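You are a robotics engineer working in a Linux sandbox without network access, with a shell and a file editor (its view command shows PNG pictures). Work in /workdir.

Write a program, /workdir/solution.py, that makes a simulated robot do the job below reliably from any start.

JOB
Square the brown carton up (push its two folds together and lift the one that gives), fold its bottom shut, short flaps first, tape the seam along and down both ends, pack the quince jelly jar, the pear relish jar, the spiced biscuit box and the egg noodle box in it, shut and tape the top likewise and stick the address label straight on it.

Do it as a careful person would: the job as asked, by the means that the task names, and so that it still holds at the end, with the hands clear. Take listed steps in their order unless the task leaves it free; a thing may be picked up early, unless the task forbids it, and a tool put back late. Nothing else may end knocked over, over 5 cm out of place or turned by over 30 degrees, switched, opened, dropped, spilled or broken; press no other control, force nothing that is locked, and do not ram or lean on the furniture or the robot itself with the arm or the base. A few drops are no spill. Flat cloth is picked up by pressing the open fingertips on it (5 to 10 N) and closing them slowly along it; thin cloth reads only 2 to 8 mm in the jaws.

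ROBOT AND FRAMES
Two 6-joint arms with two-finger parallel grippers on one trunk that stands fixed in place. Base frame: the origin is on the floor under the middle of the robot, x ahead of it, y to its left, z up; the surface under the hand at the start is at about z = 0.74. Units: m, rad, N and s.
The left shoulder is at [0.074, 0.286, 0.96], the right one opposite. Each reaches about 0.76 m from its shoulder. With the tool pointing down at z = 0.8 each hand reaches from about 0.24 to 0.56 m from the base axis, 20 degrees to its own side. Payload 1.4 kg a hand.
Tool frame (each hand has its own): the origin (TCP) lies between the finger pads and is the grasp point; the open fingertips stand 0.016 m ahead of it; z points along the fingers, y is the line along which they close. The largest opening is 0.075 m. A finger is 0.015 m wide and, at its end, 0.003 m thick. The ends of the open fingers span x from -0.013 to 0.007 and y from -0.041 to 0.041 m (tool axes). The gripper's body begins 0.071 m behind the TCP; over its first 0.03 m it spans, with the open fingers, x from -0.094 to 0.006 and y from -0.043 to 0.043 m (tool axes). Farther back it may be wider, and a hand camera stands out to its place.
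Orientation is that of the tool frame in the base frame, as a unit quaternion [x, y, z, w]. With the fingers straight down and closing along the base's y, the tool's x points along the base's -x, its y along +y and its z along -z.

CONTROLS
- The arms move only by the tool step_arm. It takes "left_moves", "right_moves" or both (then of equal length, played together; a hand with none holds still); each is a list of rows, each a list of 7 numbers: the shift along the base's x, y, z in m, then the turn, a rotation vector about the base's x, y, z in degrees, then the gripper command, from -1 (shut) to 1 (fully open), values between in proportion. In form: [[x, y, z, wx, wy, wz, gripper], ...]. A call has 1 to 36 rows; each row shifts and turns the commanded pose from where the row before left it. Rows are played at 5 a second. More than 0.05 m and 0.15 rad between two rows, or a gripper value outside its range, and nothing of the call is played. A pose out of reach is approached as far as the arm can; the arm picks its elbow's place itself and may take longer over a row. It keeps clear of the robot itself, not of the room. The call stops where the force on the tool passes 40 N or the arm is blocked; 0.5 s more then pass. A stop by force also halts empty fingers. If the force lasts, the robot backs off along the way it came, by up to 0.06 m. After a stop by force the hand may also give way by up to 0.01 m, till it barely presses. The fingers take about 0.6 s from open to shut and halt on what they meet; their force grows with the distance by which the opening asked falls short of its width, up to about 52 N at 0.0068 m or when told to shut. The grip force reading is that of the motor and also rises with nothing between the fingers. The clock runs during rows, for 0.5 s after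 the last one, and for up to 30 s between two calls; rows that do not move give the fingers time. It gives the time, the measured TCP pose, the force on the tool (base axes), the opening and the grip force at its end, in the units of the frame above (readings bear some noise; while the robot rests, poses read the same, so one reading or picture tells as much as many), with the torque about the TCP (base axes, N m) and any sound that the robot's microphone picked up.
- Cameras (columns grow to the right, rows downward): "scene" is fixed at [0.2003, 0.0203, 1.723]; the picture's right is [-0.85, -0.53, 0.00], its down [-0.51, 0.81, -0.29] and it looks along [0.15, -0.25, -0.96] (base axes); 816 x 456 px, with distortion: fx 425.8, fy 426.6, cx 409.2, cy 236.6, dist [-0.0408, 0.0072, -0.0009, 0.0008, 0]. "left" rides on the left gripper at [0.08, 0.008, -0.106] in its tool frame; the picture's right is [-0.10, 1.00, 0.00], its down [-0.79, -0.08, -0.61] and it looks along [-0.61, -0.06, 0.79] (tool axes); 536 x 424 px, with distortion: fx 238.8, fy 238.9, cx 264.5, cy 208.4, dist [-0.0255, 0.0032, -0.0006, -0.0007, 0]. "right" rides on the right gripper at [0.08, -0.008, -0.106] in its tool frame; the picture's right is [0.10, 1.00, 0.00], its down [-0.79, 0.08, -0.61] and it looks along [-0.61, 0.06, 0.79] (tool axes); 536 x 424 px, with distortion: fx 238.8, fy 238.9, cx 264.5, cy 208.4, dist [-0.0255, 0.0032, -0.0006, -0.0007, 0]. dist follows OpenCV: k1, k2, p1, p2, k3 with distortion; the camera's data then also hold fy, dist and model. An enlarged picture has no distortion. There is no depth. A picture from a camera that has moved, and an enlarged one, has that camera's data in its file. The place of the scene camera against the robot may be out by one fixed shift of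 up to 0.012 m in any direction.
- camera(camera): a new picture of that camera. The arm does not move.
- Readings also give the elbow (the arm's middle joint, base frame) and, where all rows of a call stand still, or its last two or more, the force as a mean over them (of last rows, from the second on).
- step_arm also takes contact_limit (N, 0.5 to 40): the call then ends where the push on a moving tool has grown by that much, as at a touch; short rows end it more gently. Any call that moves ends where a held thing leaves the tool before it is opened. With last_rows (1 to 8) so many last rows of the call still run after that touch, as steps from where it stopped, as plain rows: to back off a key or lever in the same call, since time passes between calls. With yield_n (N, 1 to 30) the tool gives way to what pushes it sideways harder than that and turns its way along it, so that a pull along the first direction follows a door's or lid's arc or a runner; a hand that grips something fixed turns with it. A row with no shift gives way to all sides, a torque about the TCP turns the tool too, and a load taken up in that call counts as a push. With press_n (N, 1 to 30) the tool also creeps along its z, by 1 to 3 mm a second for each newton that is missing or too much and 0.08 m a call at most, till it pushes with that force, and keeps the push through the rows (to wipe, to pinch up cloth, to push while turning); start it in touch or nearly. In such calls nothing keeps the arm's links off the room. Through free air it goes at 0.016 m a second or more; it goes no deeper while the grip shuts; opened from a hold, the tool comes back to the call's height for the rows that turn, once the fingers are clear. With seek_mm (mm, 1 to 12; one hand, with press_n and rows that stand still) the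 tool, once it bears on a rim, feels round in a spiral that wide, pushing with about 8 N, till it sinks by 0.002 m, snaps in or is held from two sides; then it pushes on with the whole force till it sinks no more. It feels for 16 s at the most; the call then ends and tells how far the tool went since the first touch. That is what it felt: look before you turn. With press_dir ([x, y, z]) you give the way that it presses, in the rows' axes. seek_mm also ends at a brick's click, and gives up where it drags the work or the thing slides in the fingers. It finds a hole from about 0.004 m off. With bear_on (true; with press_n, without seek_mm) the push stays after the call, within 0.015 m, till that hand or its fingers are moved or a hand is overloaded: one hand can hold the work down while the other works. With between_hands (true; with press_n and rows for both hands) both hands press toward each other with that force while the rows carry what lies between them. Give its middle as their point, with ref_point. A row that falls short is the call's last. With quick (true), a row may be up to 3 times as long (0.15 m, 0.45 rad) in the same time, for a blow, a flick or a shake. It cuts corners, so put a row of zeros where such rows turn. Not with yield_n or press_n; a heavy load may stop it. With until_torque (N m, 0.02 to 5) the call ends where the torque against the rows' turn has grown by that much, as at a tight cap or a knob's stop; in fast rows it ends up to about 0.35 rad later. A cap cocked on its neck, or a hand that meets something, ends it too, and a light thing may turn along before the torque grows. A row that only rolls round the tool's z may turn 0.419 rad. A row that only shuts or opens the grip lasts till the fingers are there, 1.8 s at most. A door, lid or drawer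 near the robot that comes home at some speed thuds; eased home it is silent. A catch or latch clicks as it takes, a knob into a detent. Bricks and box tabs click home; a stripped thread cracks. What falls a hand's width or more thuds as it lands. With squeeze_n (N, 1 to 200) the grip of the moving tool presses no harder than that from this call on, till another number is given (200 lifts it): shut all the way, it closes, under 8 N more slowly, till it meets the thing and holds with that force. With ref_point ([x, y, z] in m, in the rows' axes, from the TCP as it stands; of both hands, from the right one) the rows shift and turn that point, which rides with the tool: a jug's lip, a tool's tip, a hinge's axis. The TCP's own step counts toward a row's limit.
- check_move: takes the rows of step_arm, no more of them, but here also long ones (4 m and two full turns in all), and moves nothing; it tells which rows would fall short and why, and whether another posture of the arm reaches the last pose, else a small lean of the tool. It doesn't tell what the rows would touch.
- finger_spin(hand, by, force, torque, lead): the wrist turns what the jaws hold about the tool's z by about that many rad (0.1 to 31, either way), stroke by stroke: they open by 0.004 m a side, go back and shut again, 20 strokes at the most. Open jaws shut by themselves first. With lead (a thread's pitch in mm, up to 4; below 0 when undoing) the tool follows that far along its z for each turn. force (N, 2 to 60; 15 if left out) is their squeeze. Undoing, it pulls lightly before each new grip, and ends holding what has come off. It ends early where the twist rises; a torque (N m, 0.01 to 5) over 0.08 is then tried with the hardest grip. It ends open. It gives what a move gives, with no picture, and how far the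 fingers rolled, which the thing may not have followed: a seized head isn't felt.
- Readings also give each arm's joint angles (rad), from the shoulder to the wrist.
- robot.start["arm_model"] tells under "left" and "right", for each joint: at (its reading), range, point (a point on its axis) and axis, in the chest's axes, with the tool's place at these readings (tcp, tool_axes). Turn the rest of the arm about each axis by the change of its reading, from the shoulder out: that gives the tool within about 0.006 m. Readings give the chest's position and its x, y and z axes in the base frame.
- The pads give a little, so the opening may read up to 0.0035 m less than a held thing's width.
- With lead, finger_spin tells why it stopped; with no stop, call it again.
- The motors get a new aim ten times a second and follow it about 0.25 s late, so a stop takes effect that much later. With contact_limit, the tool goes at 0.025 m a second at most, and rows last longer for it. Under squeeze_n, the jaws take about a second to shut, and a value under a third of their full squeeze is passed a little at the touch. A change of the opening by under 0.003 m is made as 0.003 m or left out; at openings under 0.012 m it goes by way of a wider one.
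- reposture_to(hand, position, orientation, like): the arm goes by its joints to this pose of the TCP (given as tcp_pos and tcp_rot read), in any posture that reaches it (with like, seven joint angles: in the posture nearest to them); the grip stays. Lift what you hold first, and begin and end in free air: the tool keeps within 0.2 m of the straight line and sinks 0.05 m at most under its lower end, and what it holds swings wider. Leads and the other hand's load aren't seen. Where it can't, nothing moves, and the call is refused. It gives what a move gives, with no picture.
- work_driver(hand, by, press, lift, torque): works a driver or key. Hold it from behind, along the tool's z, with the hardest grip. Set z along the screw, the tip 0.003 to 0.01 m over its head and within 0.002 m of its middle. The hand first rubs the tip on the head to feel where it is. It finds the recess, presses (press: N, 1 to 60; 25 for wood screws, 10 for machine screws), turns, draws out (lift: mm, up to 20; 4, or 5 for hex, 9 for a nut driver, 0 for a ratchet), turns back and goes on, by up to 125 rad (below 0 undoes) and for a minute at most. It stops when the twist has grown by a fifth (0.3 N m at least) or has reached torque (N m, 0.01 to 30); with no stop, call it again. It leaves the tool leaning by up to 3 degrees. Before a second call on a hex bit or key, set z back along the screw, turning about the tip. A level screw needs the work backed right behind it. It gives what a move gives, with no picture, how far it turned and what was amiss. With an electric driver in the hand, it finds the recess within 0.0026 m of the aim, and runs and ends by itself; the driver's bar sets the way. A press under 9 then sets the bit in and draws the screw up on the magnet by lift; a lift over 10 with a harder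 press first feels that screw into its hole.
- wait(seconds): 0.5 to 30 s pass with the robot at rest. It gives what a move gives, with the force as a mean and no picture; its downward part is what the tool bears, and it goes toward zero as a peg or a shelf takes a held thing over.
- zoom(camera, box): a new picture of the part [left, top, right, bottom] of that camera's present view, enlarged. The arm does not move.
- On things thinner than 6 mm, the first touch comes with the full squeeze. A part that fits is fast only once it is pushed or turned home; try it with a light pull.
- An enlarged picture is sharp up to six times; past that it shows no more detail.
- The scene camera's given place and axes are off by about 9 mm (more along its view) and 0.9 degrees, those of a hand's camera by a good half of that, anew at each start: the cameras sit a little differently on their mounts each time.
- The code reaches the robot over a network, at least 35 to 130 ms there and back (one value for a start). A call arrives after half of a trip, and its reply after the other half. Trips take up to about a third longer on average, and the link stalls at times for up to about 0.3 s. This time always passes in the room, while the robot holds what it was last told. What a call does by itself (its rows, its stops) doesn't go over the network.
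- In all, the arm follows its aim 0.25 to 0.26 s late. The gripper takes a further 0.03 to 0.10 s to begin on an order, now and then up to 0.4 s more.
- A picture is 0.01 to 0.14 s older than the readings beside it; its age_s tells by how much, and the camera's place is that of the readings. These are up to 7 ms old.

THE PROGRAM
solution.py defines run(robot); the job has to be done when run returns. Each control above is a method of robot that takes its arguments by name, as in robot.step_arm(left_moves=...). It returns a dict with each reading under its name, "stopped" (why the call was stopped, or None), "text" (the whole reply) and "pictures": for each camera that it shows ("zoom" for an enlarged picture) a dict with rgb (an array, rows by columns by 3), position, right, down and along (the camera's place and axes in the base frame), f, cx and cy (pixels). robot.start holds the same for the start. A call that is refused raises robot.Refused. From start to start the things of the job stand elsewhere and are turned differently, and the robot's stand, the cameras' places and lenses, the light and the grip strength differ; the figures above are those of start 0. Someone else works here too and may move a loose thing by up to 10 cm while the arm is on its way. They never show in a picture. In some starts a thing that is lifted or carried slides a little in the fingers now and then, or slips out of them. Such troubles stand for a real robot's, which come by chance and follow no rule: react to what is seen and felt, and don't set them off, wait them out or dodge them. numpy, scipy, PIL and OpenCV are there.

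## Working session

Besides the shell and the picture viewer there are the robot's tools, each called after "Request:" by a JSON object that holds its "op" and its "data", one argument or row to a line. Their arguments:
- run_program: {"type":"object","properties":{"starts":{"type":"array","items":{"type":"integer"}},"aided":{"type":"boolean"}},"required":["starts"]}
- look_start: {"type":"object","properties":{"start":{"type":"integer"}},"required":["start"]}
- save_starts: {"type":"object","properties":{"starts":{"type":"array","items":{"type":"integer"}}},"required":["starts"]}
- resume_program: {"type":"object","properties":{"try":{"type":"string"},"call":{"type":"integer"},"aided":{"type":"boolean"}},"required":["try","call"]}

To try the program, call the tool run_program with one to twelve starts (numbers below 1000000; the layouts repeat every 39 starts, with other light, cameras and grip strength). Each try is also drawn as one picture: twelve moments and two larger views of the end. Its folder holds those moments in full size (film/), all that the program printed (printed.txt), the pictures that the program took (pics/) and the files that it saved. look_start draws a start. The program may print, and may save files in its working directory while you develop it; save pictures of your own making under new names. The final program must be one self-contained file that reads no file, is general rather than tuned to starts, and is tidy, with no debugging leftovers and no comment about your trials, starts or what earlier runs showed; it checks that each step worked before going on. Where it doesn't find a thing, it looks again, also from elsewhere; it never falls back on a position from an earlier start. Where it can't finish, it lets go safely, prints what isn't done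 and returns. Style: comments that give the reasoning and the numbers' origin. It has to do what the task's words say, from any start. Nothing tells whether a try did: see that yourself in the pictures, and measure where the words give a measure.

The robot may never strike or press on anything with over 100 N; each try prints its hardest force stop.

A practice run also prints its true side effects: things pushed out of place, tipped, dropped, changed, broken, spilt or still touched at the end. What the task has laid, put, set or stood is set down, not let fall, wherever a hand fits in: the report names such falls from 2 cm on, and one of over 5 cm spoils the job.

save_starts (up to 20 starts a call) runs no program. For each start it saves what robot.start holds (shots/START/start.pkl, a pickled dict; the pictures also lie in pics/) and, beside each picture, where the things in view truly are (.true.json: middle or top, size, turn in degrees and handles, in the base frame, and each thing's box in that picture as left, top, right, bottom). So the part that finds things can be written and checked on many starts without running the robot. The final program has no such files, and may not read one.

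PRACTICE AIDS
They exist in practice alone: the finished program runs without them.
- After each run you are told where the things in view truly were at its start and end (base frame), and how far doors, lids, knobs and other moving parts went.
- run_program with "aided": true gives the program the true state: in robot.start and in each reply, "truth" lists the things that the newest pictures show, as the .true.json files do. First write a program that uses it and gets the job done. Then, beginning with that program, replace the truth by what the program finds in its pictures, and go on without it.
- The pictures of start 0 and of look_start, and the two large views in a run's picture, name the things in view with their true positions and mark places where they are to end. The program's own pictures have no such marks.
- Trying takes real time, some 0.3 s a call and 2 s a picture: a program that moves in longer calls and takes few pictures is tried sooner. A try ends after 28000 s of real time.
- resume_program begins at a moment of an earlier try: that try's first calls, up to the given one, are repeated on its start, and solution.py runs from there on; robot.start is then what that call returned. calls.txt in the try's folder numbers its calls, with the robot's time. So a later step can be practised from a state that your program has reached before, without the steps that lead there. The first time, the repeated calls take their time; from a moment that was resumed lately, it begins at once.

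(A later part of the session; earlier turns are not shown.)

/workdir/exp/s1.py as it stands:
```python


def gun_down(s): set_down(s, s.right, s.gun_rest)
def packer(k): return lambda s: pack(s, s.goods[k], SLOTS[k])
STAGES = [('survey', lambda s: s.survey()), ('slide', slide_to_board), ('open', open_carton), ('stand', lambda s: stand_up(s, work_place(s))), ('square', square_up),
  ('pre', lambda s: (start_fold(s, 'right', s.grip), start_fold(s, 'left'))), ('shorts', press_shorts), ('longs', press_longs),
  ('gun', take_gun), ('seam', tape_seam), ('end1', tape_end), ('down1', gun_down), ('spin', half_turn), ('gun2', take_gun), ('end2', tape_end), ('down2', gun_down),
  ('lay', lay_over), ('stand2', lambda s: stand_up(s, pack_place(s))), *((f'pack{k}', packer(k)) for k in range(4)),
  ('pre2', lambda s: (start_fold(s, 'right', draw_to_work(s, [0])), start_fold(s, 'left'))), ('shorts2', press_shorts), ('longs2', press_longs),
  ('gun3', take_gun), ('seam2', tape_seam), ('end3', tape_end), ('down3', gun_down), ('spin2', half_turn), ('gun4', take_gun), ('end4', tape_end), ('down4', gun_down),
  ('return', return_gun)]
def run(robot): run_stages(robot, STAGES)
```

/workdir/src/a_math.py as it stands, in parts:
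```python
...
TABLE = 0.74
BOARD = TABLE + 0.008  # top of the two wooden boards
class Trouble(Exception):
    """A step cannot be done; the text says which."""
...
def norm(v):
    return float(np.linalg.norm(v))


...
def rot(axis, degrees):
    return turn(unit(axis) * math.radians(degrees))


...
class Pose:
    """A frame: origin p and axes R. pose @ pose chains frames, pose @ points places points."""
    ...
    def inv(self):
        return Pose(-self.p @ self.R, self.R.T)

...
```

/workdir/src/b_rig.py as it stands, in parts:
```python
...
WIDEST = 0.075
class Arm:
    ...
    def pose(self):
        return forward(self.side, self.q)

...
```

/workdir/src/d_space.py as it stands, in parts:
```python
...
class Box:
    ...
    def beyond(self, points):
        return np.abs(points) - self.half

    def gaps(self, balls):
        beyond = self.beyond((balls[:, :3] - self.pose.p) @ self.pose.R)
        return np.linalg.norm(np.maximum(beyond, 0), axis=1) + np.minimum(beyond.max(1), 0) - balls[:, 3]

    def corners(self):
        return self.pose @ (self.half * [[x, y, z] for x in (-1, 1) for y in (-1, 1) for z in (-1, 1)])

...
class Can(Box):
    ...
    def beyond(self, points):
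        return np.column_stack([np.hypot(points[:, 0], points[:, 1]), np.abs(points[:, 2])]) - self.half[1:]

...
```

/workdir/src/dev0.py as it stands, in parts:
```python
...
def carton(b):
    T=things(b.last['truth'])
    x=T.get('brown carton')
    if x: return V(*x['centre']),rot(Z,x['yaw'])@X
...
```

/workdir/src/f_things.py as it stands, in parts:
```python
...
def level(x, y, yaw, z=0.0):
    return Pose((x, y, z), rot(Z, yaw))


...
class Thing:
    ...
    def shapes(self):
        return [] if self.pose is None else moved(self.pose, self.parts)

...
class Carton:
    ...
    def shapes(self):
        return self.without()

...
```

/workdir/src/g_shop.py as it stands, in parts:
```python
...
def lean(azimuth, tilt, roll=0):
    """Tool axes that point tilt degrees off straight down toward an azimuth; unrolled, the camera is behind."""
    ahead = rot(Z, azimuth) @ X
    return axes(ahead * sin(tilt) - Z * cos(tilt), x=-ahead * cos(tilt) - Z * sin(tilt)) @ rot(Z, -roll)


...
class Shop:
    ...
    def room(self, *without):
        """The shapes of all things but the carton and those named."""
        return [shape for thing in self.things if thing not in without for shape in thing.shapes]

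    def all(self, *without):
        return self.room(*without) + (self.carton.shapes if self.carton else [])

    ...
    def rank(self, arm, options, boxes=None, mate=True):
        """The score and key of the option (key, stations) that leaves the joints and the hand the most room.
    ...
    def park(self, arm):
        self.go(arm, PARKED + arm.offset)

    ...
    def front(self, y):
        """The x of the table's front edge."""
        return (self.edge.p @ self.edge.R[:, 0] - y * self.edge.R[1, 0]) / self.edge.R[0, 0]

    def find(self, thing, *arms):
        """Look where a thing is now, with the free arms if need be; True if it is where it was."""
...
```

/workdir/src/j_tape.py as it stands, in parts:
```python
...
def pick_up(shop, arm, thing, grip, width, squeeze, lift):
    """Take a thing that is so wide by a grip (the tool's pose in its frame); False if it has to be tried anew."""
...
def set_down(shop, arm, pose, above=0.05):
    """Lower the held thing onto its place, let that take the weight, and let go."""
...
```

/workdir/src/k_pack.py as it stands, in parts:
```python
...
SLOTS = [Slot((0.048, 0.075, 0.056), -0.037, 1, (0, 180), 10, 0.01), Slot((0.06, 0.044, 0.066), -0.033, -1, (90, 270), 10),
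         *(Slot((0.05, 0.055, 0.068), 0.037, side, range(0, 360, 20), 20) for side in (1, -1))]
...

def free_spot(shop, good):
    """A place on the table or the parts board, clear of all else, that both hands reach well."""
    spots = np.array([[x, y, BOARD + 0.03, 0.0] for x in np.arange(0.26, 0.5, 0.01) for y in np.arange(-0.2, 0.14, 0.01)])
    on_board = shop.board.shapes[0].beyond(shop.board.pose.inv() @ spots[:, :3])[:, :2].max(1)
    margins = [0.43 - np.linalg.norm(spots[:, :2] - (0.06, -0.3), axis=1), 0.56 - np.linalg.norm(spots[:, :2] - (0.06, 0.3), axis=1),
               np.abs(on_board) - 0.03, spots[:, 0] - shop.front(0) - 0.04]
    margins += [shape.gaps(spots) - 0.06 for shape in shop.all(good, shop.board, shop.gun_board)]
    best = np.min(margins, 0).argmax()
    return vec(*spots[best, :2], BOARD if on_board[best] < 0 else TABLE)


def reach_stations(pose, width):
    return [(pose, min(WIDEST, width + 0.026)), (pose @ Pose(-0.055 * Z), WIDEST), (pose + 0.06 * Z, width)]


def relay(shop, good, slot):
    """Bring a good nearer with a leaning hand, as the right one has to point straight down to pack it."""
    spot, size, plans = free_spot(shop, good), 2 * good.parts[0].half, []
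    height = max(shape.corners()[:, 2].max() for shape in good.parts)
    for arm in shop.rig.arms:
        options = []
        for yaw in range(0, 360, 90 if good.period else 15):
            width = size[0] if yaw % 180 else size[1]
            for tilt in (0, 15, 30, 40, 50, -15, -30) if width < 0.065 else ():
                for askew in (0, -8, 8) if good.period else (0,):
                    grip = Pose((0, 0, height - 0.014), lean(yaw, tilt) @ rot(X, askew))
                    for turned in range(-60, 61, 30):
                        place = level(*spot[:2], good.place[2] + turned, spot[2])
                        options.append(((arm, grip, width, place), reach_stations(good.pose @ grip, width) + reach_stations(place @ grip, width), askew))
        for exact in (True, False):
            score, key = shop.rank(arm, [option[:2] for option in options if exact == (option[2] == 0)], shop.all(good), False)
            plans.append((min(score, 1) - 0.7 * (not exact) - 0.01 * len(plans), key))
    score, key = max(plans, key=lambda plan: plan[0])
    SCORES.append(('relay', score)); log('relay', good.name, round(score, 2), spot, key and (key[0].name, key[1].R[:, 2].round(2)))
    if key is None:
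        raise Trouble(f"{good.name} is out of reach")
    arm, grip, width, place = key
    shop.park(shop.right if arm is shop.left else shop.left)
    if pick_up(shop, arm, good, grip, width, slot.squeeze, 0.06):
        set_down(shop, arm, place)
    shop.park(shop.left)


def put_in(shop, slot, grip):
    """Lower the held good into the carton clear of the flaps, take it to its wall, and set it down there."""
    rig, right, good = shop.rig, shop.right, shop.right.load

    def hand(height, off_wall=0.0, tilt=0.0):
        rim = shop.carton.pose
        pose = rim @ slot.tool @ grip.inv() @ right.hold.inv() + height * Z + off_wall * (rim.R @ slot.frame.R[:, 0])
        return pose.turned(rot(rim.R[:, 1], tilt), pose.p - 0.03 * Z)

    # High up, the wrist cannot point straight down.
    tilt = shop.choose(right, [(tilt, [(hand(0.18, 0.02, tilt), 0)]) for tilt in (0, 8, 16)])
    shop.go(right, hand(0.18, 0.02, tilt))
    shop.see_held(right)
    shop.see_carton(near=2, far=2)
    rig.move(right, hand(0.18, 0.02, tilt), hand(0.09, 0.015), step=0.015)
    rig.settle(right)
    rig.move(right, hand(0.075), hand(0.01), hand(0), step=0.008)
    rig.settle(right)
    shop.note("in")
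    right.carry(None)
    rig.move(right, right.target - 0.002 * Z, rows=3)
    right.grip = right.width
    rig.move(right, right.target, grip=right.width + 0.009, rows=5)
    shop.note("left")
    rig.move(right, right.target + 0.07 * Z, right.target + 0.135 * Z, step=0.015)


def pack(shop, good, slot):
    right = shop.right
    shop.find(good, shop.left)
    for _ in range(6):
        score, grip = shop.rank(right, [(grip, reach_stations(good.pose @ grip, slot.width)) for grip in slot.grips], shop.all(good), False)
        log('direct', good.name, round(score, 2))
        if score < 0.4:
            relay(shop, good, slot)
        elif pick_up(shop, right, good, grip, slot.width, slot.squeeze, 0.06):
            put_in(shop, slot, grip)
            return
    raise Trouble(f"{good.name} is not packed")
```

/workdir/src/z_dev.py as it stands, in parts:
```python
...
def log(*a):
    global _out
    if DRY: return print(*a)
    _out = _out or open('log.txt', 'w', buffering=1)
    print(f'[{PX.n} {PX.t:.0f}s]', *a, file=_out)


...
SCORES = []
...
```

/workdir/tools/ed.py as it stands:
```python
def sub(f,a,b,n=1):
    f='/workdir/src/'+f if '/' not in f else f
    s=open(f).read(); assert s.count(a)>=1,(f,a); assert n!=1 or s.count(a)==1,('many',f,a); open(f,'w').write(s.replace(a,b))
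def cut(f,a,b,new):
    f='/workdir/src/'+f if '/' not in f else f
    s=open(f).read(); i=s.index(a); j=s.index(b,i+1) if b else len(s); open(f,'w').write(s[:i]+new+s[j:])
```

```bash
cd /workdir; cat tools/dry.py tools/drypatch.py; cat tools/lg.sh; cat mk.sh
```

```text
"""dry.py [-v] [layouts...] : run solution.py on a kinematic mock with perception bypassed"""
import sys,pickle,runpy,os,io,contextlib,traceback,collections
exec(open('/workdir/tools/lay.py').read().split("if __name__")[0])
class Mock:
    class Refused(Exception): pass
    def __init__(s,n):
        s.start=pickle.load(open(f'/workdir/shots/{n}/start.pkl','rb')); s.t=0
        s.pose={h:Pose(s.start[h+'_tcp_pos'],Rotation.from_quat(s.start[h+'_tcp_rot']).as_matrix()) for h in('left','right')}; s.g={'left':1,'right':1}
    def rep(s,**k):
        r=dict(s.start); r.update(stopped=None,text='',time_s=round(s.t,1),heard=None)
        for h,sd in(('left',-1),('right',1)):
            arm=getattr(s.shop,h); q=arm.goal-arm.sag(arm.goal)
            r[h+'_joint angles']=np.insert(q,2,0).tolist(); r[h+'_tcp_pos']=s.pose[h].p.tolist(); r[h+'_tcp_rot']=Rotation.from_matrix(s.pose[h].R).as_quat().tolist(); r[h+'_gripper_width']=max((s.g[h]+1)*0.0375,getattr(arm,'mock_w',0.003))
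        r.update(k); return r
    def step_arm(s,**kw):
        for h in('left','right'):
            for r in kw.get(h+'_moves',[]):
                assert norm(r[:3])<=0.05 and norm(np.radians(r[3:6]))<=0.15 and abs(r[6])<=1
                s.pose[h]=Pose(s.pose[h].p+r[:3],turn(np.radians(r[3:6]))@s.pose[h].R); s.g[h]=r[6]
        s.t+=0.5+0.2*max(len(kw.get(h+'_moves',[])) for h in('left','right')); return s.rep()
    def wait(s,seconds): s.t+=seconds; return s.rep()
    def camera(s,camera): return s.rep(pictures={camera:s.start['pictures'][camera]})
    def zoom(s,camera,box): return s.rep(pictures={'zoom':s.start['pictures'][camera]})
BOARDS={5:(0.5,0.14,-90),11:(0.365,-0.005,101),25:(0.47,0.16,-90),36:(0.43,0.08,-90)}
def fake_survey(G,n,mk):
    def survey(s):
        mk.shop=s; o=layout(n); lv=G['level']; rng=np.random.default_rng(n)
        B=lv(*BOARDS[n],TABLE) if n in BOARDS else lv(*o['B'].p[:2],heading(o['B'].R[:,0]),TABLE)
        s.board.pose=B; T=o['T']; yaw=heading(B.R[:,0])
        for th,nm,d in zip(s.goods,('spiced biscuit box','egg noodle box','pear relish jar','quince jelly jar'),((-0.052,-0.044),(0.057,-0.045),(0.047,-0.13),(-0.048,-0.13))):
            p=T[nm]['centre'] if nm in T else B@vec(*d,0); th.pose=lv(*p[:2],yaw,BOARD)
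        s.feeder.pose=lv(*(B@vec(0,0.075,0))[:2],yaw+90,BOARD)
        g=(o['G'].p[0],o['G'].p[1],heading(o['G'].R[:,0])) if 'G' in o else (B.p[0]+rng.uniform(-0.02,0.02),B.p[1]-rng.uniform(0.575,0.63),rng.uniform(-8,10))
        s.gun.pose=lv(*g,BOARD); s.gun_board.pose=lv(g[0],g[1],g[2]+90,TABLE)
        e=B.p[0]-rng.uniform(0.18,0.21); s.edge=lv(e,0,0,TABLE); s.card.pose=lv(e+0.39,B.p[1]-0.3,0,TABLE)
        K=o['K']; s.carton=G['Carton'](lv(*(K@vec(0.0675,0,0))[:2],heading(K.R[:,0]))@G['Pose'](-0.0505*Y,rot(X,90)),88).resting()
        s.rig.play({a:G['joint_line'](a.side,a.goal,G['PARKED']) for a in s.rig.arms})
    return survey
def one(n,verbose):
    g=runpy.run_path('/workdir/solution.py'); G=g['run'].__globals__; G['DRY']=True; mk=Mock(n); S=G['Shop']
    S.survey=fake_survey(G,n,mk); G['Arm'].strain=lambda s: np.zeros(6); S.tell_apart=lambda s,*a,**k: 0
    if os.path.exists('/workdir/tools/drypatch.py'): exec(open('/workdir/tools/drypatch.py').read(),G)
    buf=io.StringIO(); err=None
    try:
        with contextlib.redirect_stdout(sys.stdout if verbose else buf): g['run'](mk)
    except Exception as e: err=(traceback.format_exc()[-500:] if type(e).__name__!='Trouble' else f'{e} '+' '.join(f'{f.name}:{f.lineno}' for f in traceback.extract_tb(e.__traceback__)[3:]))
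    return n,err,mk.t,G['SCORES']
if __name__=='__main__':
    os.makedirs('/tmp/dry',exist_ok=True); os.chdir('/tmp/dry'); v='-v' in sys.argv; ns=[int(a) for a in sys.argv[1:] if a!='-v'] or range(39)
    import multiprocessing as mp
    res=[one(n,v) for n in ns] if len(ns)==1 else mp.get_context('fork').Pool(2).starmap(one,[(n,v) for n in ns],1)
    low=collections.defaultdict(list)
    errs=collections.defaultdict(list)
    for n,err,t,sc in res:
        if err: errs[err if 'File' in err else __import__('re').sub(r'\[.*?\]','[]',err)].append(n)
    for e,l in errs.items(): print('FAIL',l,e.replace('_choose','').replace('the ',''))
    for n,err,t,sc in res:
        for w,s in sc: low[w].append((round(s,2),n))
    print('ok',sum(not r[1] for r in res),'of',len(res),'time',round(np.mean([r[2] for r in res])))
    for w,l in low.items():
      if min(l)[0]<float(os.environ.get('LOW',0.9)): print(w,'median',np.median([s for s,_ in l]).round(2),'worst',' '.join(f'{s}({n})' for s,n in sorted(l)[:5]))
_pu=pick_up
def pick_up(shop,arm,thing,grip,width,*a):
    arm.mock_w=width; return _pu(shop,arm,thing,grip,width,*a)
_sd=set_down
def set_down(shop,arm,*a,**k):
    r=_sd(shop,arm,*a,**k); arm.mock_w=0.003; return r
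#!/bin/bash
# lg.sh run start [from-pattern] : compact log
f=/workdir/runs/$1_start$2/log.txt
awk -v p="${3:-.}" '$0 ~ p {on=1} on' $f | grep -v '^  File\|^    [a-z~^]\|^  *[~^]\|^Trace\|^$' | sed -E 's/ [a-z]*t[f]=-?[0-3]( |$)/ /g; s/ [a-z]*t[f]=-?[0-3]( |$)/ /g; s/ [bflr]bf=-?[01]( |$)/ /g; s/ [bflr]bf=-?[01]( |$)/ /g; s/ [br]w=[0-9]+//g; s/folds=\[0, 0, 0, 0\] //; s/  +/ /g; s/\[ /[/g' | cut -c1-${W:-200}
#!/bin/bash
# mk.sh exp/file.py : library + dev harness + experiment -> solution.py
cd /workdir; cat src/[a-y]_*.py src/z_dev.py "$@" > solution.py; python3 -m py_compile solution.py && echo built
```

View /workdir/start0/pics/000_scene.png

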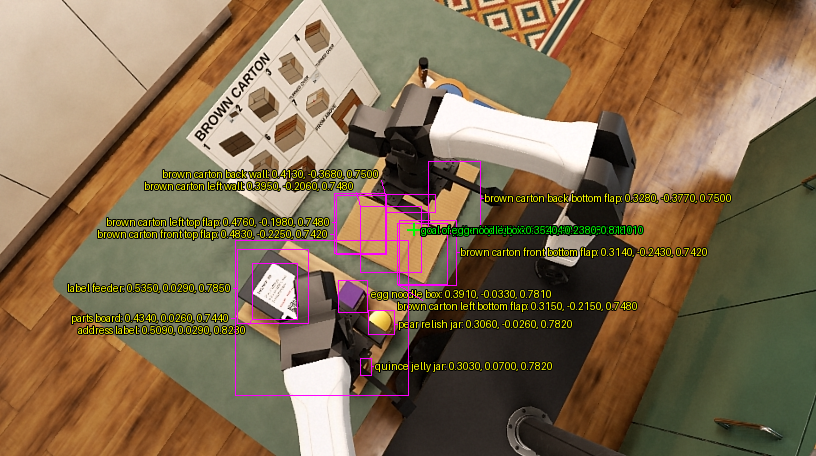

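```bash
cd /workdir; cat src/e_sight.py | head -120; python3 - <<'E'
import json,glob
import numpy as np
for n in range(39):
    T={}
    for f in glob.glob(f'shots/{n}/pics/*.true.json'):
        d=json.load(open(f))
        for x in (d if isinstance(d,list) else d.get('things',d)): T[x['name']]=x
    print(n,*[f"{k.split()[0][:3]}{np.round(T[k]['centre'][:2],2)}" for k in ('parts board','quince jelly jar','pear relish jar','spiced biscuit box','egg noodle box','address label') if k in T])
E
```

```text
# ---------------------------------------------------------------- seeing
# Every thing has a model of boxes and cans. It is first sought by its colour in a map of the
# table, and its edges are then fitted to those in the pictures of any or all of the cameras.

def tints(rgb):
    """ln(red / green), ln(blue / green) and ln(green); shade changes little but the last."""
    red, green, blue = np.moveaxis(np.log(rgb.astype(np.float32) + 8), -1, 0)
    return np.stack([red - green, blue - green, green], -1)


# Ranges of the three tints, wide enough for sun, shade and the cameras' colour casts.
PAINTS = {
    "table": ((-0.3, 0.07), (-0.45, -0.07), (3.2, 5.6)),
    "tan": ((0.09, 0.75), (-0.95, -0.2), (3.0, 9)),
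    "jar": ((0.05, 9), (-9, -0.65), (0, 9)),
    "red": ((0.85, 9), (-9, 0.1), (0, 9)),
    "card": ((-0.02, 0.2), (-0.28, 0.1), (4.4, 9)),
    "lid": ((-0.04, 0.6), (-9, 0.04), (3.5, 9)),
    "teal": ((-9, -0.35), (-0.55, 0.2), (2.4, 9)),
    "purple": ((0.2, 9), (0.3, 9), (0, 9)),
    "blue": ((-1.2, -0.02), (0.08, 9), (2.9, 9)),
    "orange": ((0.04, 1.2), (-9, -0.12), (3.0, 9)),
    "white": ((-0.08, 0.16), (-0.18, 0.15), (5.0, 9)),
    "black": ((-0.2, 0.3), (-0.3, 0.3), (0, 4.65)),
}


def painted(colours, paint):
    """How surely (0 to 1) tints are of a paint."""
    if paint == "not table":
        return 1 - painted(colours, "table")
    low, high = np.array(PAINTS[paint], np.float32).T
    inside = np.minimum(colours - low, high - colours) / np.float32([0.05, 0.08, 0.3])
    return np.clip(0.5 + inside, 0, 1).prod(-1)


def colours_at(view, pixels):
    return tints(cv2.remap(view.rgb, pixels.astype(np.float32), None, cv2.INTER_LINEAR, borderMode=cv2.BORDER_REPLICATE))


def visible(view, points, others=()):
    """Which points are in the picture and hidden neither by an arm nor by the shapes others."""
    pixels = view.project(points)
    shown = ((pixels > 2) & (pixels < np.subtract(view.size, 3))).all(1)
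    away = points[shown] - view.pose.p
    depth = np.linalg.norm(away, axis=1)
    rays = away / depth[:, None]
    to_balls = view.blockers[:, :3] - view.pose.p
    along = rays @ to_balls.T
    free = ~((along > 0) & (along < depth[:, None])
             & ((to_balls ** 2).sum(1) - along ** 2 < view.blockers[:, 3] ** 2)).any(1)
    for shape in others:
        free &= shape.cast(view.pose.p, rays)[0] > depth - 0.006
    shown[shown] = free & (rays @ view.pose.R[:, 2] > 0.3)
    return shown


CELL = 0.005
MAP = np.stack(np.meshgrid(np.arange(0.1, 0.95, CELL), np.arange(-0.95, 0.55, CELL), indexing="ij"), -1)


def colour_map(views, paints, height):
    """For each cell of the map, at a height, the share of the views that show one of the paints."""
    points = np.dstack([MAP, np.full(MAP.shape[:2], height)])
    total, count = np.zeros(MAP.shape[:2]), np.full(MAP.shape[:2], 0.3)
    for view in views:
        shown = visible(view, points[::2, ::2].reshape(-1, 3)).reshape(points[::2, ::2].shape[:2])
        shown = np.kron(shown, np.ones((2, 2)))[:len(MAP), :MAP.shape[1]] * (1 if view.arm else 2)
        colours = colours_at(view, view.project(points))
        total += shown * np.max([painted(colours, paint) for paint in paints], 0)
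        count += shown
    return (total / count).astype(np.float32)


def patches(shares, size, yaws, near=None, reach=9, count=4):
    """The (x, y, yaw) at which a rectangle best covers a patch of a map and nothing around it."""
    cells = np.arange(-int(norm(size) / 2 / CELL) - 5, int(norm(size) / 2 / CELL) + 6) * CELL
    grid = np.stack(np.meshgrid(cells, cells, indexing="ij"), -1)
    scores = []
    for yaw in yaws:
        beyond = (np.abs(grid @ rot(Z, yaw)[:2, :2]) - np.divide(size, 2)).max(-1)
        inside, ring = beyond < 0, (beyond > 0.004) & (beyond < 0.022)
        scores.append(cv2.filter2D(shares, -1, inside / inside.sum() - 0.7 * ring / ring.sum()))
    scores, found = np.array(scores), []
    if near is not None:
        scores[:, np.linalg.norm(MAP - near[:2], axis=-1) > reach] = -9
    for _ in range(count):
        k, i, j = np.unravel_index(scores.argmax(), scores.shape)
        if scores[k, i, j] > 0.15:
            found.append(vec(*MAP[i, j], yaws[k]))
        scores[:, np.linalg.norm(MAP - MAP[i, j], axis=-1) < min(0.04, 0.8 * min(size))] = -9
    return found


def border(shares, width, nearest, farthest):
    """The (x, y, yaw) of the line, about along y, behind which the shares rise the most, and by how much."""
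    grid = np.stack(np.meshgrid(np.arange(-0.08, 0.081, CELL), np.arange(-width / 2, width / 2, CELL), indexing="ij"), -1)
    found = []
    for yaw in np.arange(-6, 6.1, 0.5):
        behind = grid @ vec(cos(yaw), sin(yaw))
        kernel = np.clip(behind / CELL, -1, 1) * (np.abs(behind) < 0.02)
        rise = cv2.filter2D(shares, -1, 2 * kernel / np.abs(kernel).sum(), borderType=cv2.BORDER_CONSTANT)
        rise[(MAP[..., 0] < nearest) | (MAP[..., 0] > farthest)] = 0
        found.append(((*MAP.reshape(-1, 2)[rise.argmax()], yaw), rise.max()))
    return max(found, key=lambda f: f[1])


class Outline:
    """The edges of a model that one view can show, and the picture's edges across each of them."""

    STEP = 0.0005

    def __init__(self, view, shapes, others, spacing):
        self.view, eye = view, view.pose.p
        edges = [shape.edges(eye, spacing) for shape in shapes]
        self.shares = [shares for shares, _ in edges]
        points, along = self.place(shapes), np.vstack([along for _, along in edges])
        depth = np.linalg.norm(points - eye, axis=1)
0 par[0.43 0.03] qui[0.3  0.07] pea[ 0.31 -0.03] spi[0.39 0.08] egg[ 0.39 -0.03] add[0.51 0.03]
1 par[0.48 0.19] qui[0.36 0.25] pea[0.35 0.15] spi[0.44 0.24] egg[0.43 0.13] add[0.56 0.18]
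2 par[0.53 0.  ] qui[0.41 0.07] pea[ 0.4  -0.02] spi[0.5  0.06] egg[ 0.48 -0.05] add[ 0.61 -0.01]
3 par[0.44 0.05] qui[0.31 0.1 ] pea[0.31 0.  ] spi[0.39 0.1 ] egg[ 0.39 -0.  ] add[0.51 0.05]
4 par[0.43 0.19] qui[0.3  0.24] pea[0.3  0.15] spi[0.38 0.25] egg[0.38 0.14] add[0.5  0.19]
5 qui[0.36 0.19] pea[0.36 0.09] spi[0.44 0.2 ] egg[0.45 0.09] add[0.56 0.15]
6 par[0.53 0.1 ] qui[0.66 0.07] pea[0.65 0.17] spi[0.58 0.06] egg[0.56 0.16] add[0.45 0.09]
7 par[0.44 0.14] qui[0.31 0.18] pea[0.32 0.08] spi[0.4  0.19] egg[0.4  0.08] add[0.52 0.14]
8 par[0.5  0.04] qui[0.37 0.09] pea[ 0.37 -0.01] spi[0.46 0.09] egg[ 0.46 -0.02] add[0.58 0.04]
9 par[0.49 0.08] qui[0.35 0.12] pea[0.36 0.03] spi[0.44 0.13] egg[0.45 0.02] add[0.56 0.09]
10 par[0.5  0.17] qui[0.37 0.22] pea[0.37 0.12] spi[0.45 0.22] egg[0.45 0.11] add[0.57 0.17]
11 qui[ 0.52 -0.03] pea[0.5  0.06] spi[ 0.44 -0.05] egg[0.41 0.06] add[ 0.31 -0.02]
12 par[0.44 0.17] qui[0.31 0.22] pea[0.31 0.13] spi[0.4  0.22] egg[0.39 0.11] add[0.52 0.16]
13 par[0.48 0.13] qui[0.35 0.17] pea[0.36 0.08] spi[0.44 0.18] egg[0.44 0.07] add[0.56 0.14]
14 par[0.54 0.12] qui[0.41 0.18] pea[0.4  0.08] spi[0.49 0.17] egg[0.49 0.06] add[0.61 0.11]
15 par[ 0.5  -0.03] qui[0.37 0.03] pea[ 0.36 -0.07] spi[0.45 0.03] egg[ 0.45 -0.08] add[ 0.57 -0.03]
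16 par[ 0.53 -0.03] qui[0.4  0.02] pea[ 0.4  -0.08] spi[0.48 0.02] egg[ 0.48 -0.09] add[ 0.6  -0.03]
17 par[0.53 0.12] qui[0.4  0.17] pea[0.4  0.08] spi[0.49 0.17] egg[0.48 0.06] add[0.6  0.11]
18 par[0.38 0.12] qui[0.26 0.17] pea[0.25 0.08] spi[0.34 0.17] egg[0.34 0.06] add[0.46 0.12]
19 par[0.5  0.13] qui[0.37 0.18] pea[0.37 0.08] spi[0.46 0.18] egg[0.46 0.07] add[0.58 0.13]
20 par[0.44 0.14] qui[0.31 0.17] pea[0.32 0.07] spi[0.39 0.18] egg[0.4  0.07] add[0.52 0.14]
21 par[0.43 0.14] qui[0.3  0.18] pea[0.31 0.08] spi[0.38 0.19] egg[0.39 0.08] add[0.51 0.14]
22 par[0.48 0.03] qui[0.36 0.08] pea[ 0.35 -0.02] spi[0.44 0.08] egg[ 0.44 -0.03] add[0.56 0.02]
23 par[ 0.39 -0.02] qui[0.26 0.02] pea[ 0.26 -0.07] spi[0.35 0.03] egg[ 0.35 -0.08] add[ 0.47 -0.02]
24 par[ 0.49 -0.03] qui[0.36 0.02] pea[ 0.35 -0.07] spi[0.44 0.02] egg[ 0.44 -0.08] add[ 0.56 -0.03]
25 qui[0.37 0.18] pea[0.37 0.08] spi[0.46 0.18] egg[0.46 0.08] add[0.58 0.13]
26 par[0.44 0.03] qui[0.31 0.08] pea[ 0.31 -0.02] spi[0.4  0.08] egg[ 0.39 -0.03] add[0.52 0.03]
27 par[0.49 0.04] qui[0.36 0.08] pea[ 0.37 -0.01] spi[0.44 0.09] egg[ 0.45 -0.02] add[0.57 0.05]
28 par[0.49 0.08] qui[0.36 0.14] pea[0.36 0.04] spi[0.45 0.14] egg[0.44 0.02] add[0.57 0.07]
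29 par[0.48 0.08] qui[0.35 0.13] pea[0.35 0.03] spi[0.43 0.13] egg[0.43 0.02] add[0.55 0.08]
30 par[0.5  0.04] qui[0.37 0.09] pea[ 0.37 -0.  ] spi[0.46 0.09] egg[ 0.45 -0.02] add[0.57 0.04]
31 par[0.48 0.2 ] qui[0.36 0.26] pea[0.35 0.17] spi[0.44 0.26] egg[0.43 0.15] add[0.56 0.2 ]
32 par[0.43 0.13] qui[0.3  0.19] pea[0.3  0.09] spi[0.39 0.18] egg[0.38 0.08] add[0.51 0.13]
33 par[0.44 0.04] qui[0.31 0.08] pea[ 0.32 -0.02] spi[0.4  0.09] egg[ 0.4  -0.02] add[0.52 0.04]
34 par[0.49 0.2 ] qui[0.36 0.24] pea[0.36 0.14] spi[0.44 0.24] egg[0.45 0.14] add[0.57 0.2 ]
35 par[0.43 0.18] qui[0.3  0.22] pea[0.3  0.12] spi[0.38 0.23] egg[0.38 0.12] add[0.5  0.18]
36 qui[0.31 0.12] pea[0.3  0.02] spi[0.39 0.12] egg[0.39 0.01] add[0.51 0.06]
37 par[0.44 0.2 ] qui[0.31 0.25] pea[0.31 0.15] spi[0.4  0.25] egg[0.39 0.14] add[0.52 0.2 ]
38 par[0.44 0.02] qui[0.32 0.08] pea[ 0.3  -0.01] spi[0.4  0.08] egg[ 0.38 -0.03] add[0.51 0.01]
```

```bash
cd /workdir; python3 - <<'E'
exec(open('/workdir/tools/ed.py').read())
f='src/k_pack.py'
cut(f,'def free_spot','def put_in','''def reach_stations(pose, width):
    return [(pose, min(WIDEST, width + 0.026)), (pose @ Pose(-0.055 * Z), WIDEST), (pose + 0.06 * Z, width)]


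def packable(shop, good, slot, pose):
    """The score and the grip with which the right hand can take a good from a pose, pointing straight down."""
    return shop.rank(shop.right, [(grip, reach_stations(pose @ grip, slot.width)) for grip in slot.grips], shop.all(good), False)


def free_places(shop, good, slot):
    """Poses on the table or the parts board, clear of all else, from which a good can be packed."""
    spots = np.array([[x, y, BOARD + 0.03, 0.0] for x in np.arange(0.24, 0.5, 0.01) for y in np.arange(-0.2, 0.14, 0.01)])
    on_board = shop.board.shapes[0].beyond(shop.board.pose.inv() @ spots[:, :3])[:, :2].max(1)
    margins = [0.44 - np.linalg.norm(spots[:, :2] - (0.06, -0.3), axis=1), 0.56 - np.linalg.norm(spots[:, :2] - (0.06, 0.3), axis=1),
               3 * (np.abs(on_board + 0.005) - 0.03), spots[:, 0] - shop.front(0) - 0.04]
    margins += [shape.gaps(spots) - 0.055 for shape in shop.room(good, shop.board, shop.gun_board)]
    margins += [shape.gaps(spots) - 0.09 for shape in shop.carton.shapes]
    best = np.min(margins, 0).argmax()
    places = [level(*spots[best, :2], good.place[2] + turned, BOARD if on_board[best] < 0 else TABLE) for turned in range(-90, 91, 30)]
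    scores = [packable(shop, good, slot, place)[0] for place in places]
    log('spot', spots[best, :2], np.min(margins, 0)[best].round(3), np.round(scores, 1))
    return [place for place, score in zip(places, scores) if score >= min(0.8, max(scores) - 0.1)]


def relay(shop, good, slot):
    """Bring a good nearer with a leaning hand, as the right one has to point straight down to pack it."""
    places, size, plans = free_places(shop, good, slot), 2 * good.parts[0].half, []
    height = max(shape.corners()[:, 2].max() for shape in good.parts)
    for arm in shop.rig.arms:
        options = []
        for yaw in range(0, 360, 90 if good.period else 15):
            width = size[0] if yaw % 180 else size[1]
            for tilt in (0, 15, 30, 40, 50, -15, -30) if width < 0.065 else ():
                for askew in (0, -8, 8) if good.period else (0,):
                    grip = Pose((0, 0, height - 0.014), lean(yaw, tilt) @ rot(X, askew))
                    for place in places:
                        options.append(((arm, grip, width, place), reach_stations(good.pose @ grip, width) + reach_stations(place @ grip, width), askew))
        for exact in (True, False):
            score, key = shop.rank(arm, [option[:2] for option in options if exact == (option[2] == 0)], shop.all(good), False)
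            plans.append((min(score, 1) - 0.7 * (not exact) - 0.01 * len(plans), key))
    score, key = max(plans, key=lambda plan: plan[0])
    SCORES.append(('relay', score)); log('relay', good.name, round(score, 2), key and (key[0].name, key[1].R[:, 2].round(2)))
    if key is None:
        raise Trouble(f"{good.name} is out of reach")
    arm, grip, width, place = key
    shop.park(shop.right if arm is shop.left else shop.left)
    if pick_up(shop, arm, good, grip, width, slot.squeeze, 0.06):
        set_down(shop, arm, place)
    shop.park(shop.left)


''')
s=open(f).read(); s=s[:s.index('def pack(shop')]+'''def pack_next(shop):
    """Pack the good that is easiest to take; its place is then free for those out of reach."""
    right, waiting = shop.right, [(good, slot) for good, slot in zip(shop.goods, SLOTS) if good.pose]
    for _ in range(6):
        score, grip, good, slot = max(((*packable(shop, good, slot, good.pose), good, slot) for good, slot in waiting), key=lambda o: o[0])
        log('direct', good.name, round(score, 2))
        if score < 0.4:
            relay(shop, *min(waiting, key=lambda each: norm(each[0].pose.p[:2] - (0.06, -0.3))))
        elif pick_up(shop, right, good, grip, slot.width, slot.squeeze, 0.06):
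            put_in(shop, slot, grip)
            return
    raise Trouble("the goods are not all packed")
'''
open(f,'w').write(s)
sub('exp/s1.py',"def packer(k): return lambda s: pack(s, s.goods[k], SLOTS[k])\n","def look_goods(s):\n    for good in s.goods: s.find(good, s.left)\n")
sub('exp/s1.py',"*((f'pack{k}', packer(k)) for k in range(4))","('goods', look_goods), *((f'pack{k}', pack_next) for k in range(4))")
E
./mk.sh exp/s1.py; export OMP_NUM_THREADS=1; time python3 tools/dry.py -v 0 | tail -42 | cut -c1-200
```

```text
built
NOTE half  l: F=[0. 0. 0.] err=[-0.  0. -0.] w=0.0030 r: F=[0. 0. 0.] err=[-0.  0. -0.] w=0.0030 
NOTE laid  l: F=[0. 0. 0.] err=[-0.  0. -0.] w=0.0030 r: F=[0. 0. 0.] err=[-0.  0. -0.] w=0.0030 
choose r 1.23 #9/18 az=0 tilt=47 x=[ 0. -1.  0.] 0.0s  <take_flap:1622>
NOTE pinch  l: F=[0. 0. 0.] err=[-0. -0. -0.] w=0.0030 r: F=[0. 0. 0.] err=[-0. -0. -0.] w=0.0030 
NOTE stood  l: F=[0. 0. 0.] err=[-0. -0. -0.] w=0.0030 r: F=[0. 0. 0.] err=[-0. -0.  0.] w=0.0030 
direct a jar 1.16
NOTE grip  l: F=[0. 0. 0.] err=[-0. -0. -0.] w=0.0030 r: F=[0. 0. 0.] err=[-0. -0. -0.] w=0.0500 
choose r 1.40 #2/3 az=9 tilt=16 x=[-0.1  1.   0. ] 0.0s  <put_in:2242>
NOTE in  l: F=[0. 0. 0.] err=[-0. -0. -0.] w=0.0030 r: F=[0. 0. 0.] err=[-0. -0. -0.] w=0.0500 
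NOTE left  l: F=[0. 0. 0.] err=[-0. -0. -0.] w=0.0030 r: F=[0. 0. 0.] err=[-0. -0. -0.] w=0.0590 
direct a jar 1.19
NOTE grip  l: F=[0. 0. 0.] err=[-0. -0. -0.] w=0.0030 r: F=[0. 0. 0.] err=[-0. -0. -0.] w=0.0500 
choose r 1.40 #2/3 az=9 tilt=16 x=[ 0.1 -1.   0. ] 0.0s  <put_in:2242>
NOTE in  l: F=[0. 0. 0.] err=[-0. -0. -0.] w=0.0030 r: F=[0. 0. 0.] err=[-0. -0. -0.] w=0.0500 
NOTE left  l: F=[0. 0. 0.] err=[-0. -0. -0.] w=0.0030 r: F=[0. 0. 0.] err=[-0. -0. -0.] w=0.0590 
direct the noodle box 1.08
NOTE grip  l: F=[0. 0. 0.] err=[-0. -0. -0.] w=0.0030 r: F=[0. 0. 0.] err=[-0. -0. -0.] w=0.0600 
choose r 1.40 #2/3 az=9 tilt=16 x=[-0.1  1.   0. ] 0.0s  <put_in:2242>
NOTE in  l: F=[0. 0. 0.] err=[-0. -0. -0.] w=0.0030 r: F=[0. 0. 0.] err=[-0. -0. -0.] w=0.0600 
NOTE left  l: F=[0. 0. 0.] err=[-0. -0. -0.] w=0.0030 r: F=[0. 0. 0.] err=[-0. -0. -0.] w=0.0690 
direct the biscuit box -0.6
spot [ 0.34 -0.03] 0.046 [1.3 1.3 1.3 1.3 1.3 1.3 1.3]
relay the biscuit box 1.0 ('left', array([ 0.77,  0.  , -0.64]))
NOTE grip  l: F=[0. 0. 0.] err=[-0.  0. -0.] w=0.0480 r: F=[0. 0. 0.] err=[-0.  0. -0.] w=0.0690 
NOTE down  l: F=[0. 0. 0.] err=[-0.  0. -0.] w=0.0480 r: F=[0. 0. 0.] err=[-0.  0. -0.] w=0.0690 
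direct the biscuit box 1.28
NOTE grip  l: F=[0. 0. 0.] err=[-0. -0. -0.] w=0.0720 r: F=[0. 0. 0.] err=[-0. -0. -0.] w=0.0480 
choose r 1.40 #2/3 az=9 tilt=16 x=[ 0.1 -1.   0. ] 0.0s  <put_in:2242>
NOTE in  l: F=[0. 0. 0.] err=[-0. -0. -0.] w=0.0720 r: F=[0. 0. 0.] err=[-0. -0. -0.] w=0.0480 
NOTE left  l: F=[0. 0. 0.] err=[-0. -0. -0.] w=0.0720 r: F=[0. 0. 0.] err=[-0. -0. -0.] w=0.0570 
choose r 1.02 #13/30 az=-81 tilt=10 x=[-0.1  1.  -0.2] 0.0s  <take_flap:1622>
NOTE pinch  l: F=[0. 0. 0.] err=[-0. -0. -0.] w=0.0720 r: F=[0. 0. 0.] err=[-0. -0. -0.] w=0.0480 
choose r 1.02 #13/30 az=-81 tilt=10 x=[-0.1  1.  -0.2] 0.0s  <take_flap:1622>
NOTE pinch  l: F=[0. 0. 0.] err=[-0. -0. -0.] w=0.0720 r: F=[0. 0. 0.] err=[-0. -0. -0.] w=0.0480 
choose r 1.02 #13/30 az=-81 tilt=10 x=[-0.1  1.  -0.2] 0.0s  <take_flap:1622>
NOTE pinch  l: F=[0. 0. 0.] err=[-0. -0. -0.] w=0.0720 r: F=[0. 0. 0.] err=[-0. -0. -0.] w=0.0480 
choose r 1.02 #13/30 az=-81 tilt=10 x=[-0.1  1.  -0.2] 0.0s  <take_flap:1622>
NOTE pinch  l: F=[0. 0. 0.] err=[-0. -0. -0.] w=0.0720 r: F=[0. 0. 0.] err=[-0. -0. -0.] w=0.0480 
FAIL [0] right hand does not get hold of carton's right flap <lambda>:2451 draw_to_work:1692 take_short:1686 take_flap:1637
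ok 0 of 1 time 705
<take_flap:1622 take_short:1686> median 1.02 worst 0.09(0) 1.02(0) 1.02(0) 1.02(0) 1.02(0)
<press_shorts:1781 run_stages:2435> median 0.65 worst 0.65(0)
real	0m18.016s
user	0m17.626s
sys	0m0.116s
```

```bash
cd /workdir; cat >> tools/drypatch.py <<'E'
_pi=put_in
def put_in(shop,*a,**k):
    r=_pi(shop,*a,**k); shop.right.mock_w=0.003; return r
E
export OMP_NUM_THREADS=1; time python3 tools/dry.py 2>&1 | cut -c1-220
```

```text
FAIL [11] left hand has no room to work open_carton:1572 push_folds:1552 pin_lower_flap:1514 :2391 choose:1291
FAIL [18, 32, 36] left hand cannot reach [] lay_over:2146 line:252 solve:244
ok 35 of 39 time 981
<pin_lower_flap:1514 push_folds:1552> median 1.02 worst 0.58(23) 0.61(24) 0.65(15) 0.87(18) 0.97(31)
<take_flap:1622 take_short:1686> median 0.68 worst -0.34(31) 0.09(0) 0.09(1) 0.09(2) 0.09(3)
<take_flap:1622 square_up:1719> median 1.12 worst 0.37(16) 0.7(15) 0.7(23) 0.7(24) 1.0(2)
<press_shorts:1781 run_stages:2435> median 0.65 worst 0.65(0) 0.65(0) 0.65(1) 0.65(1) 0.65(2)
<take_flap:1622 fold_long:1805> median 1.02 worst -0.52(23) -0.49(38) -0.48(0) -0.48(26) -0.46(33)
relay median 1.0 worst 0.05(25) 0.08(6) 1.0(0) 1.0(1) 1.0(1)
real	7m9.242s
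user	14m8.287s
sys	0m0.289s
```

```bash
cd /workdir; export OMP_NUM_THREADS=1; mkdir -p /tmp/dv; (for n in 18 31 23 25 6 11; do python3 tools/dry.py -v $n > /tmp/dv/$n.txt 2>&1; done) > /dev/null 2>&1 & echo started
```

```text
started
```

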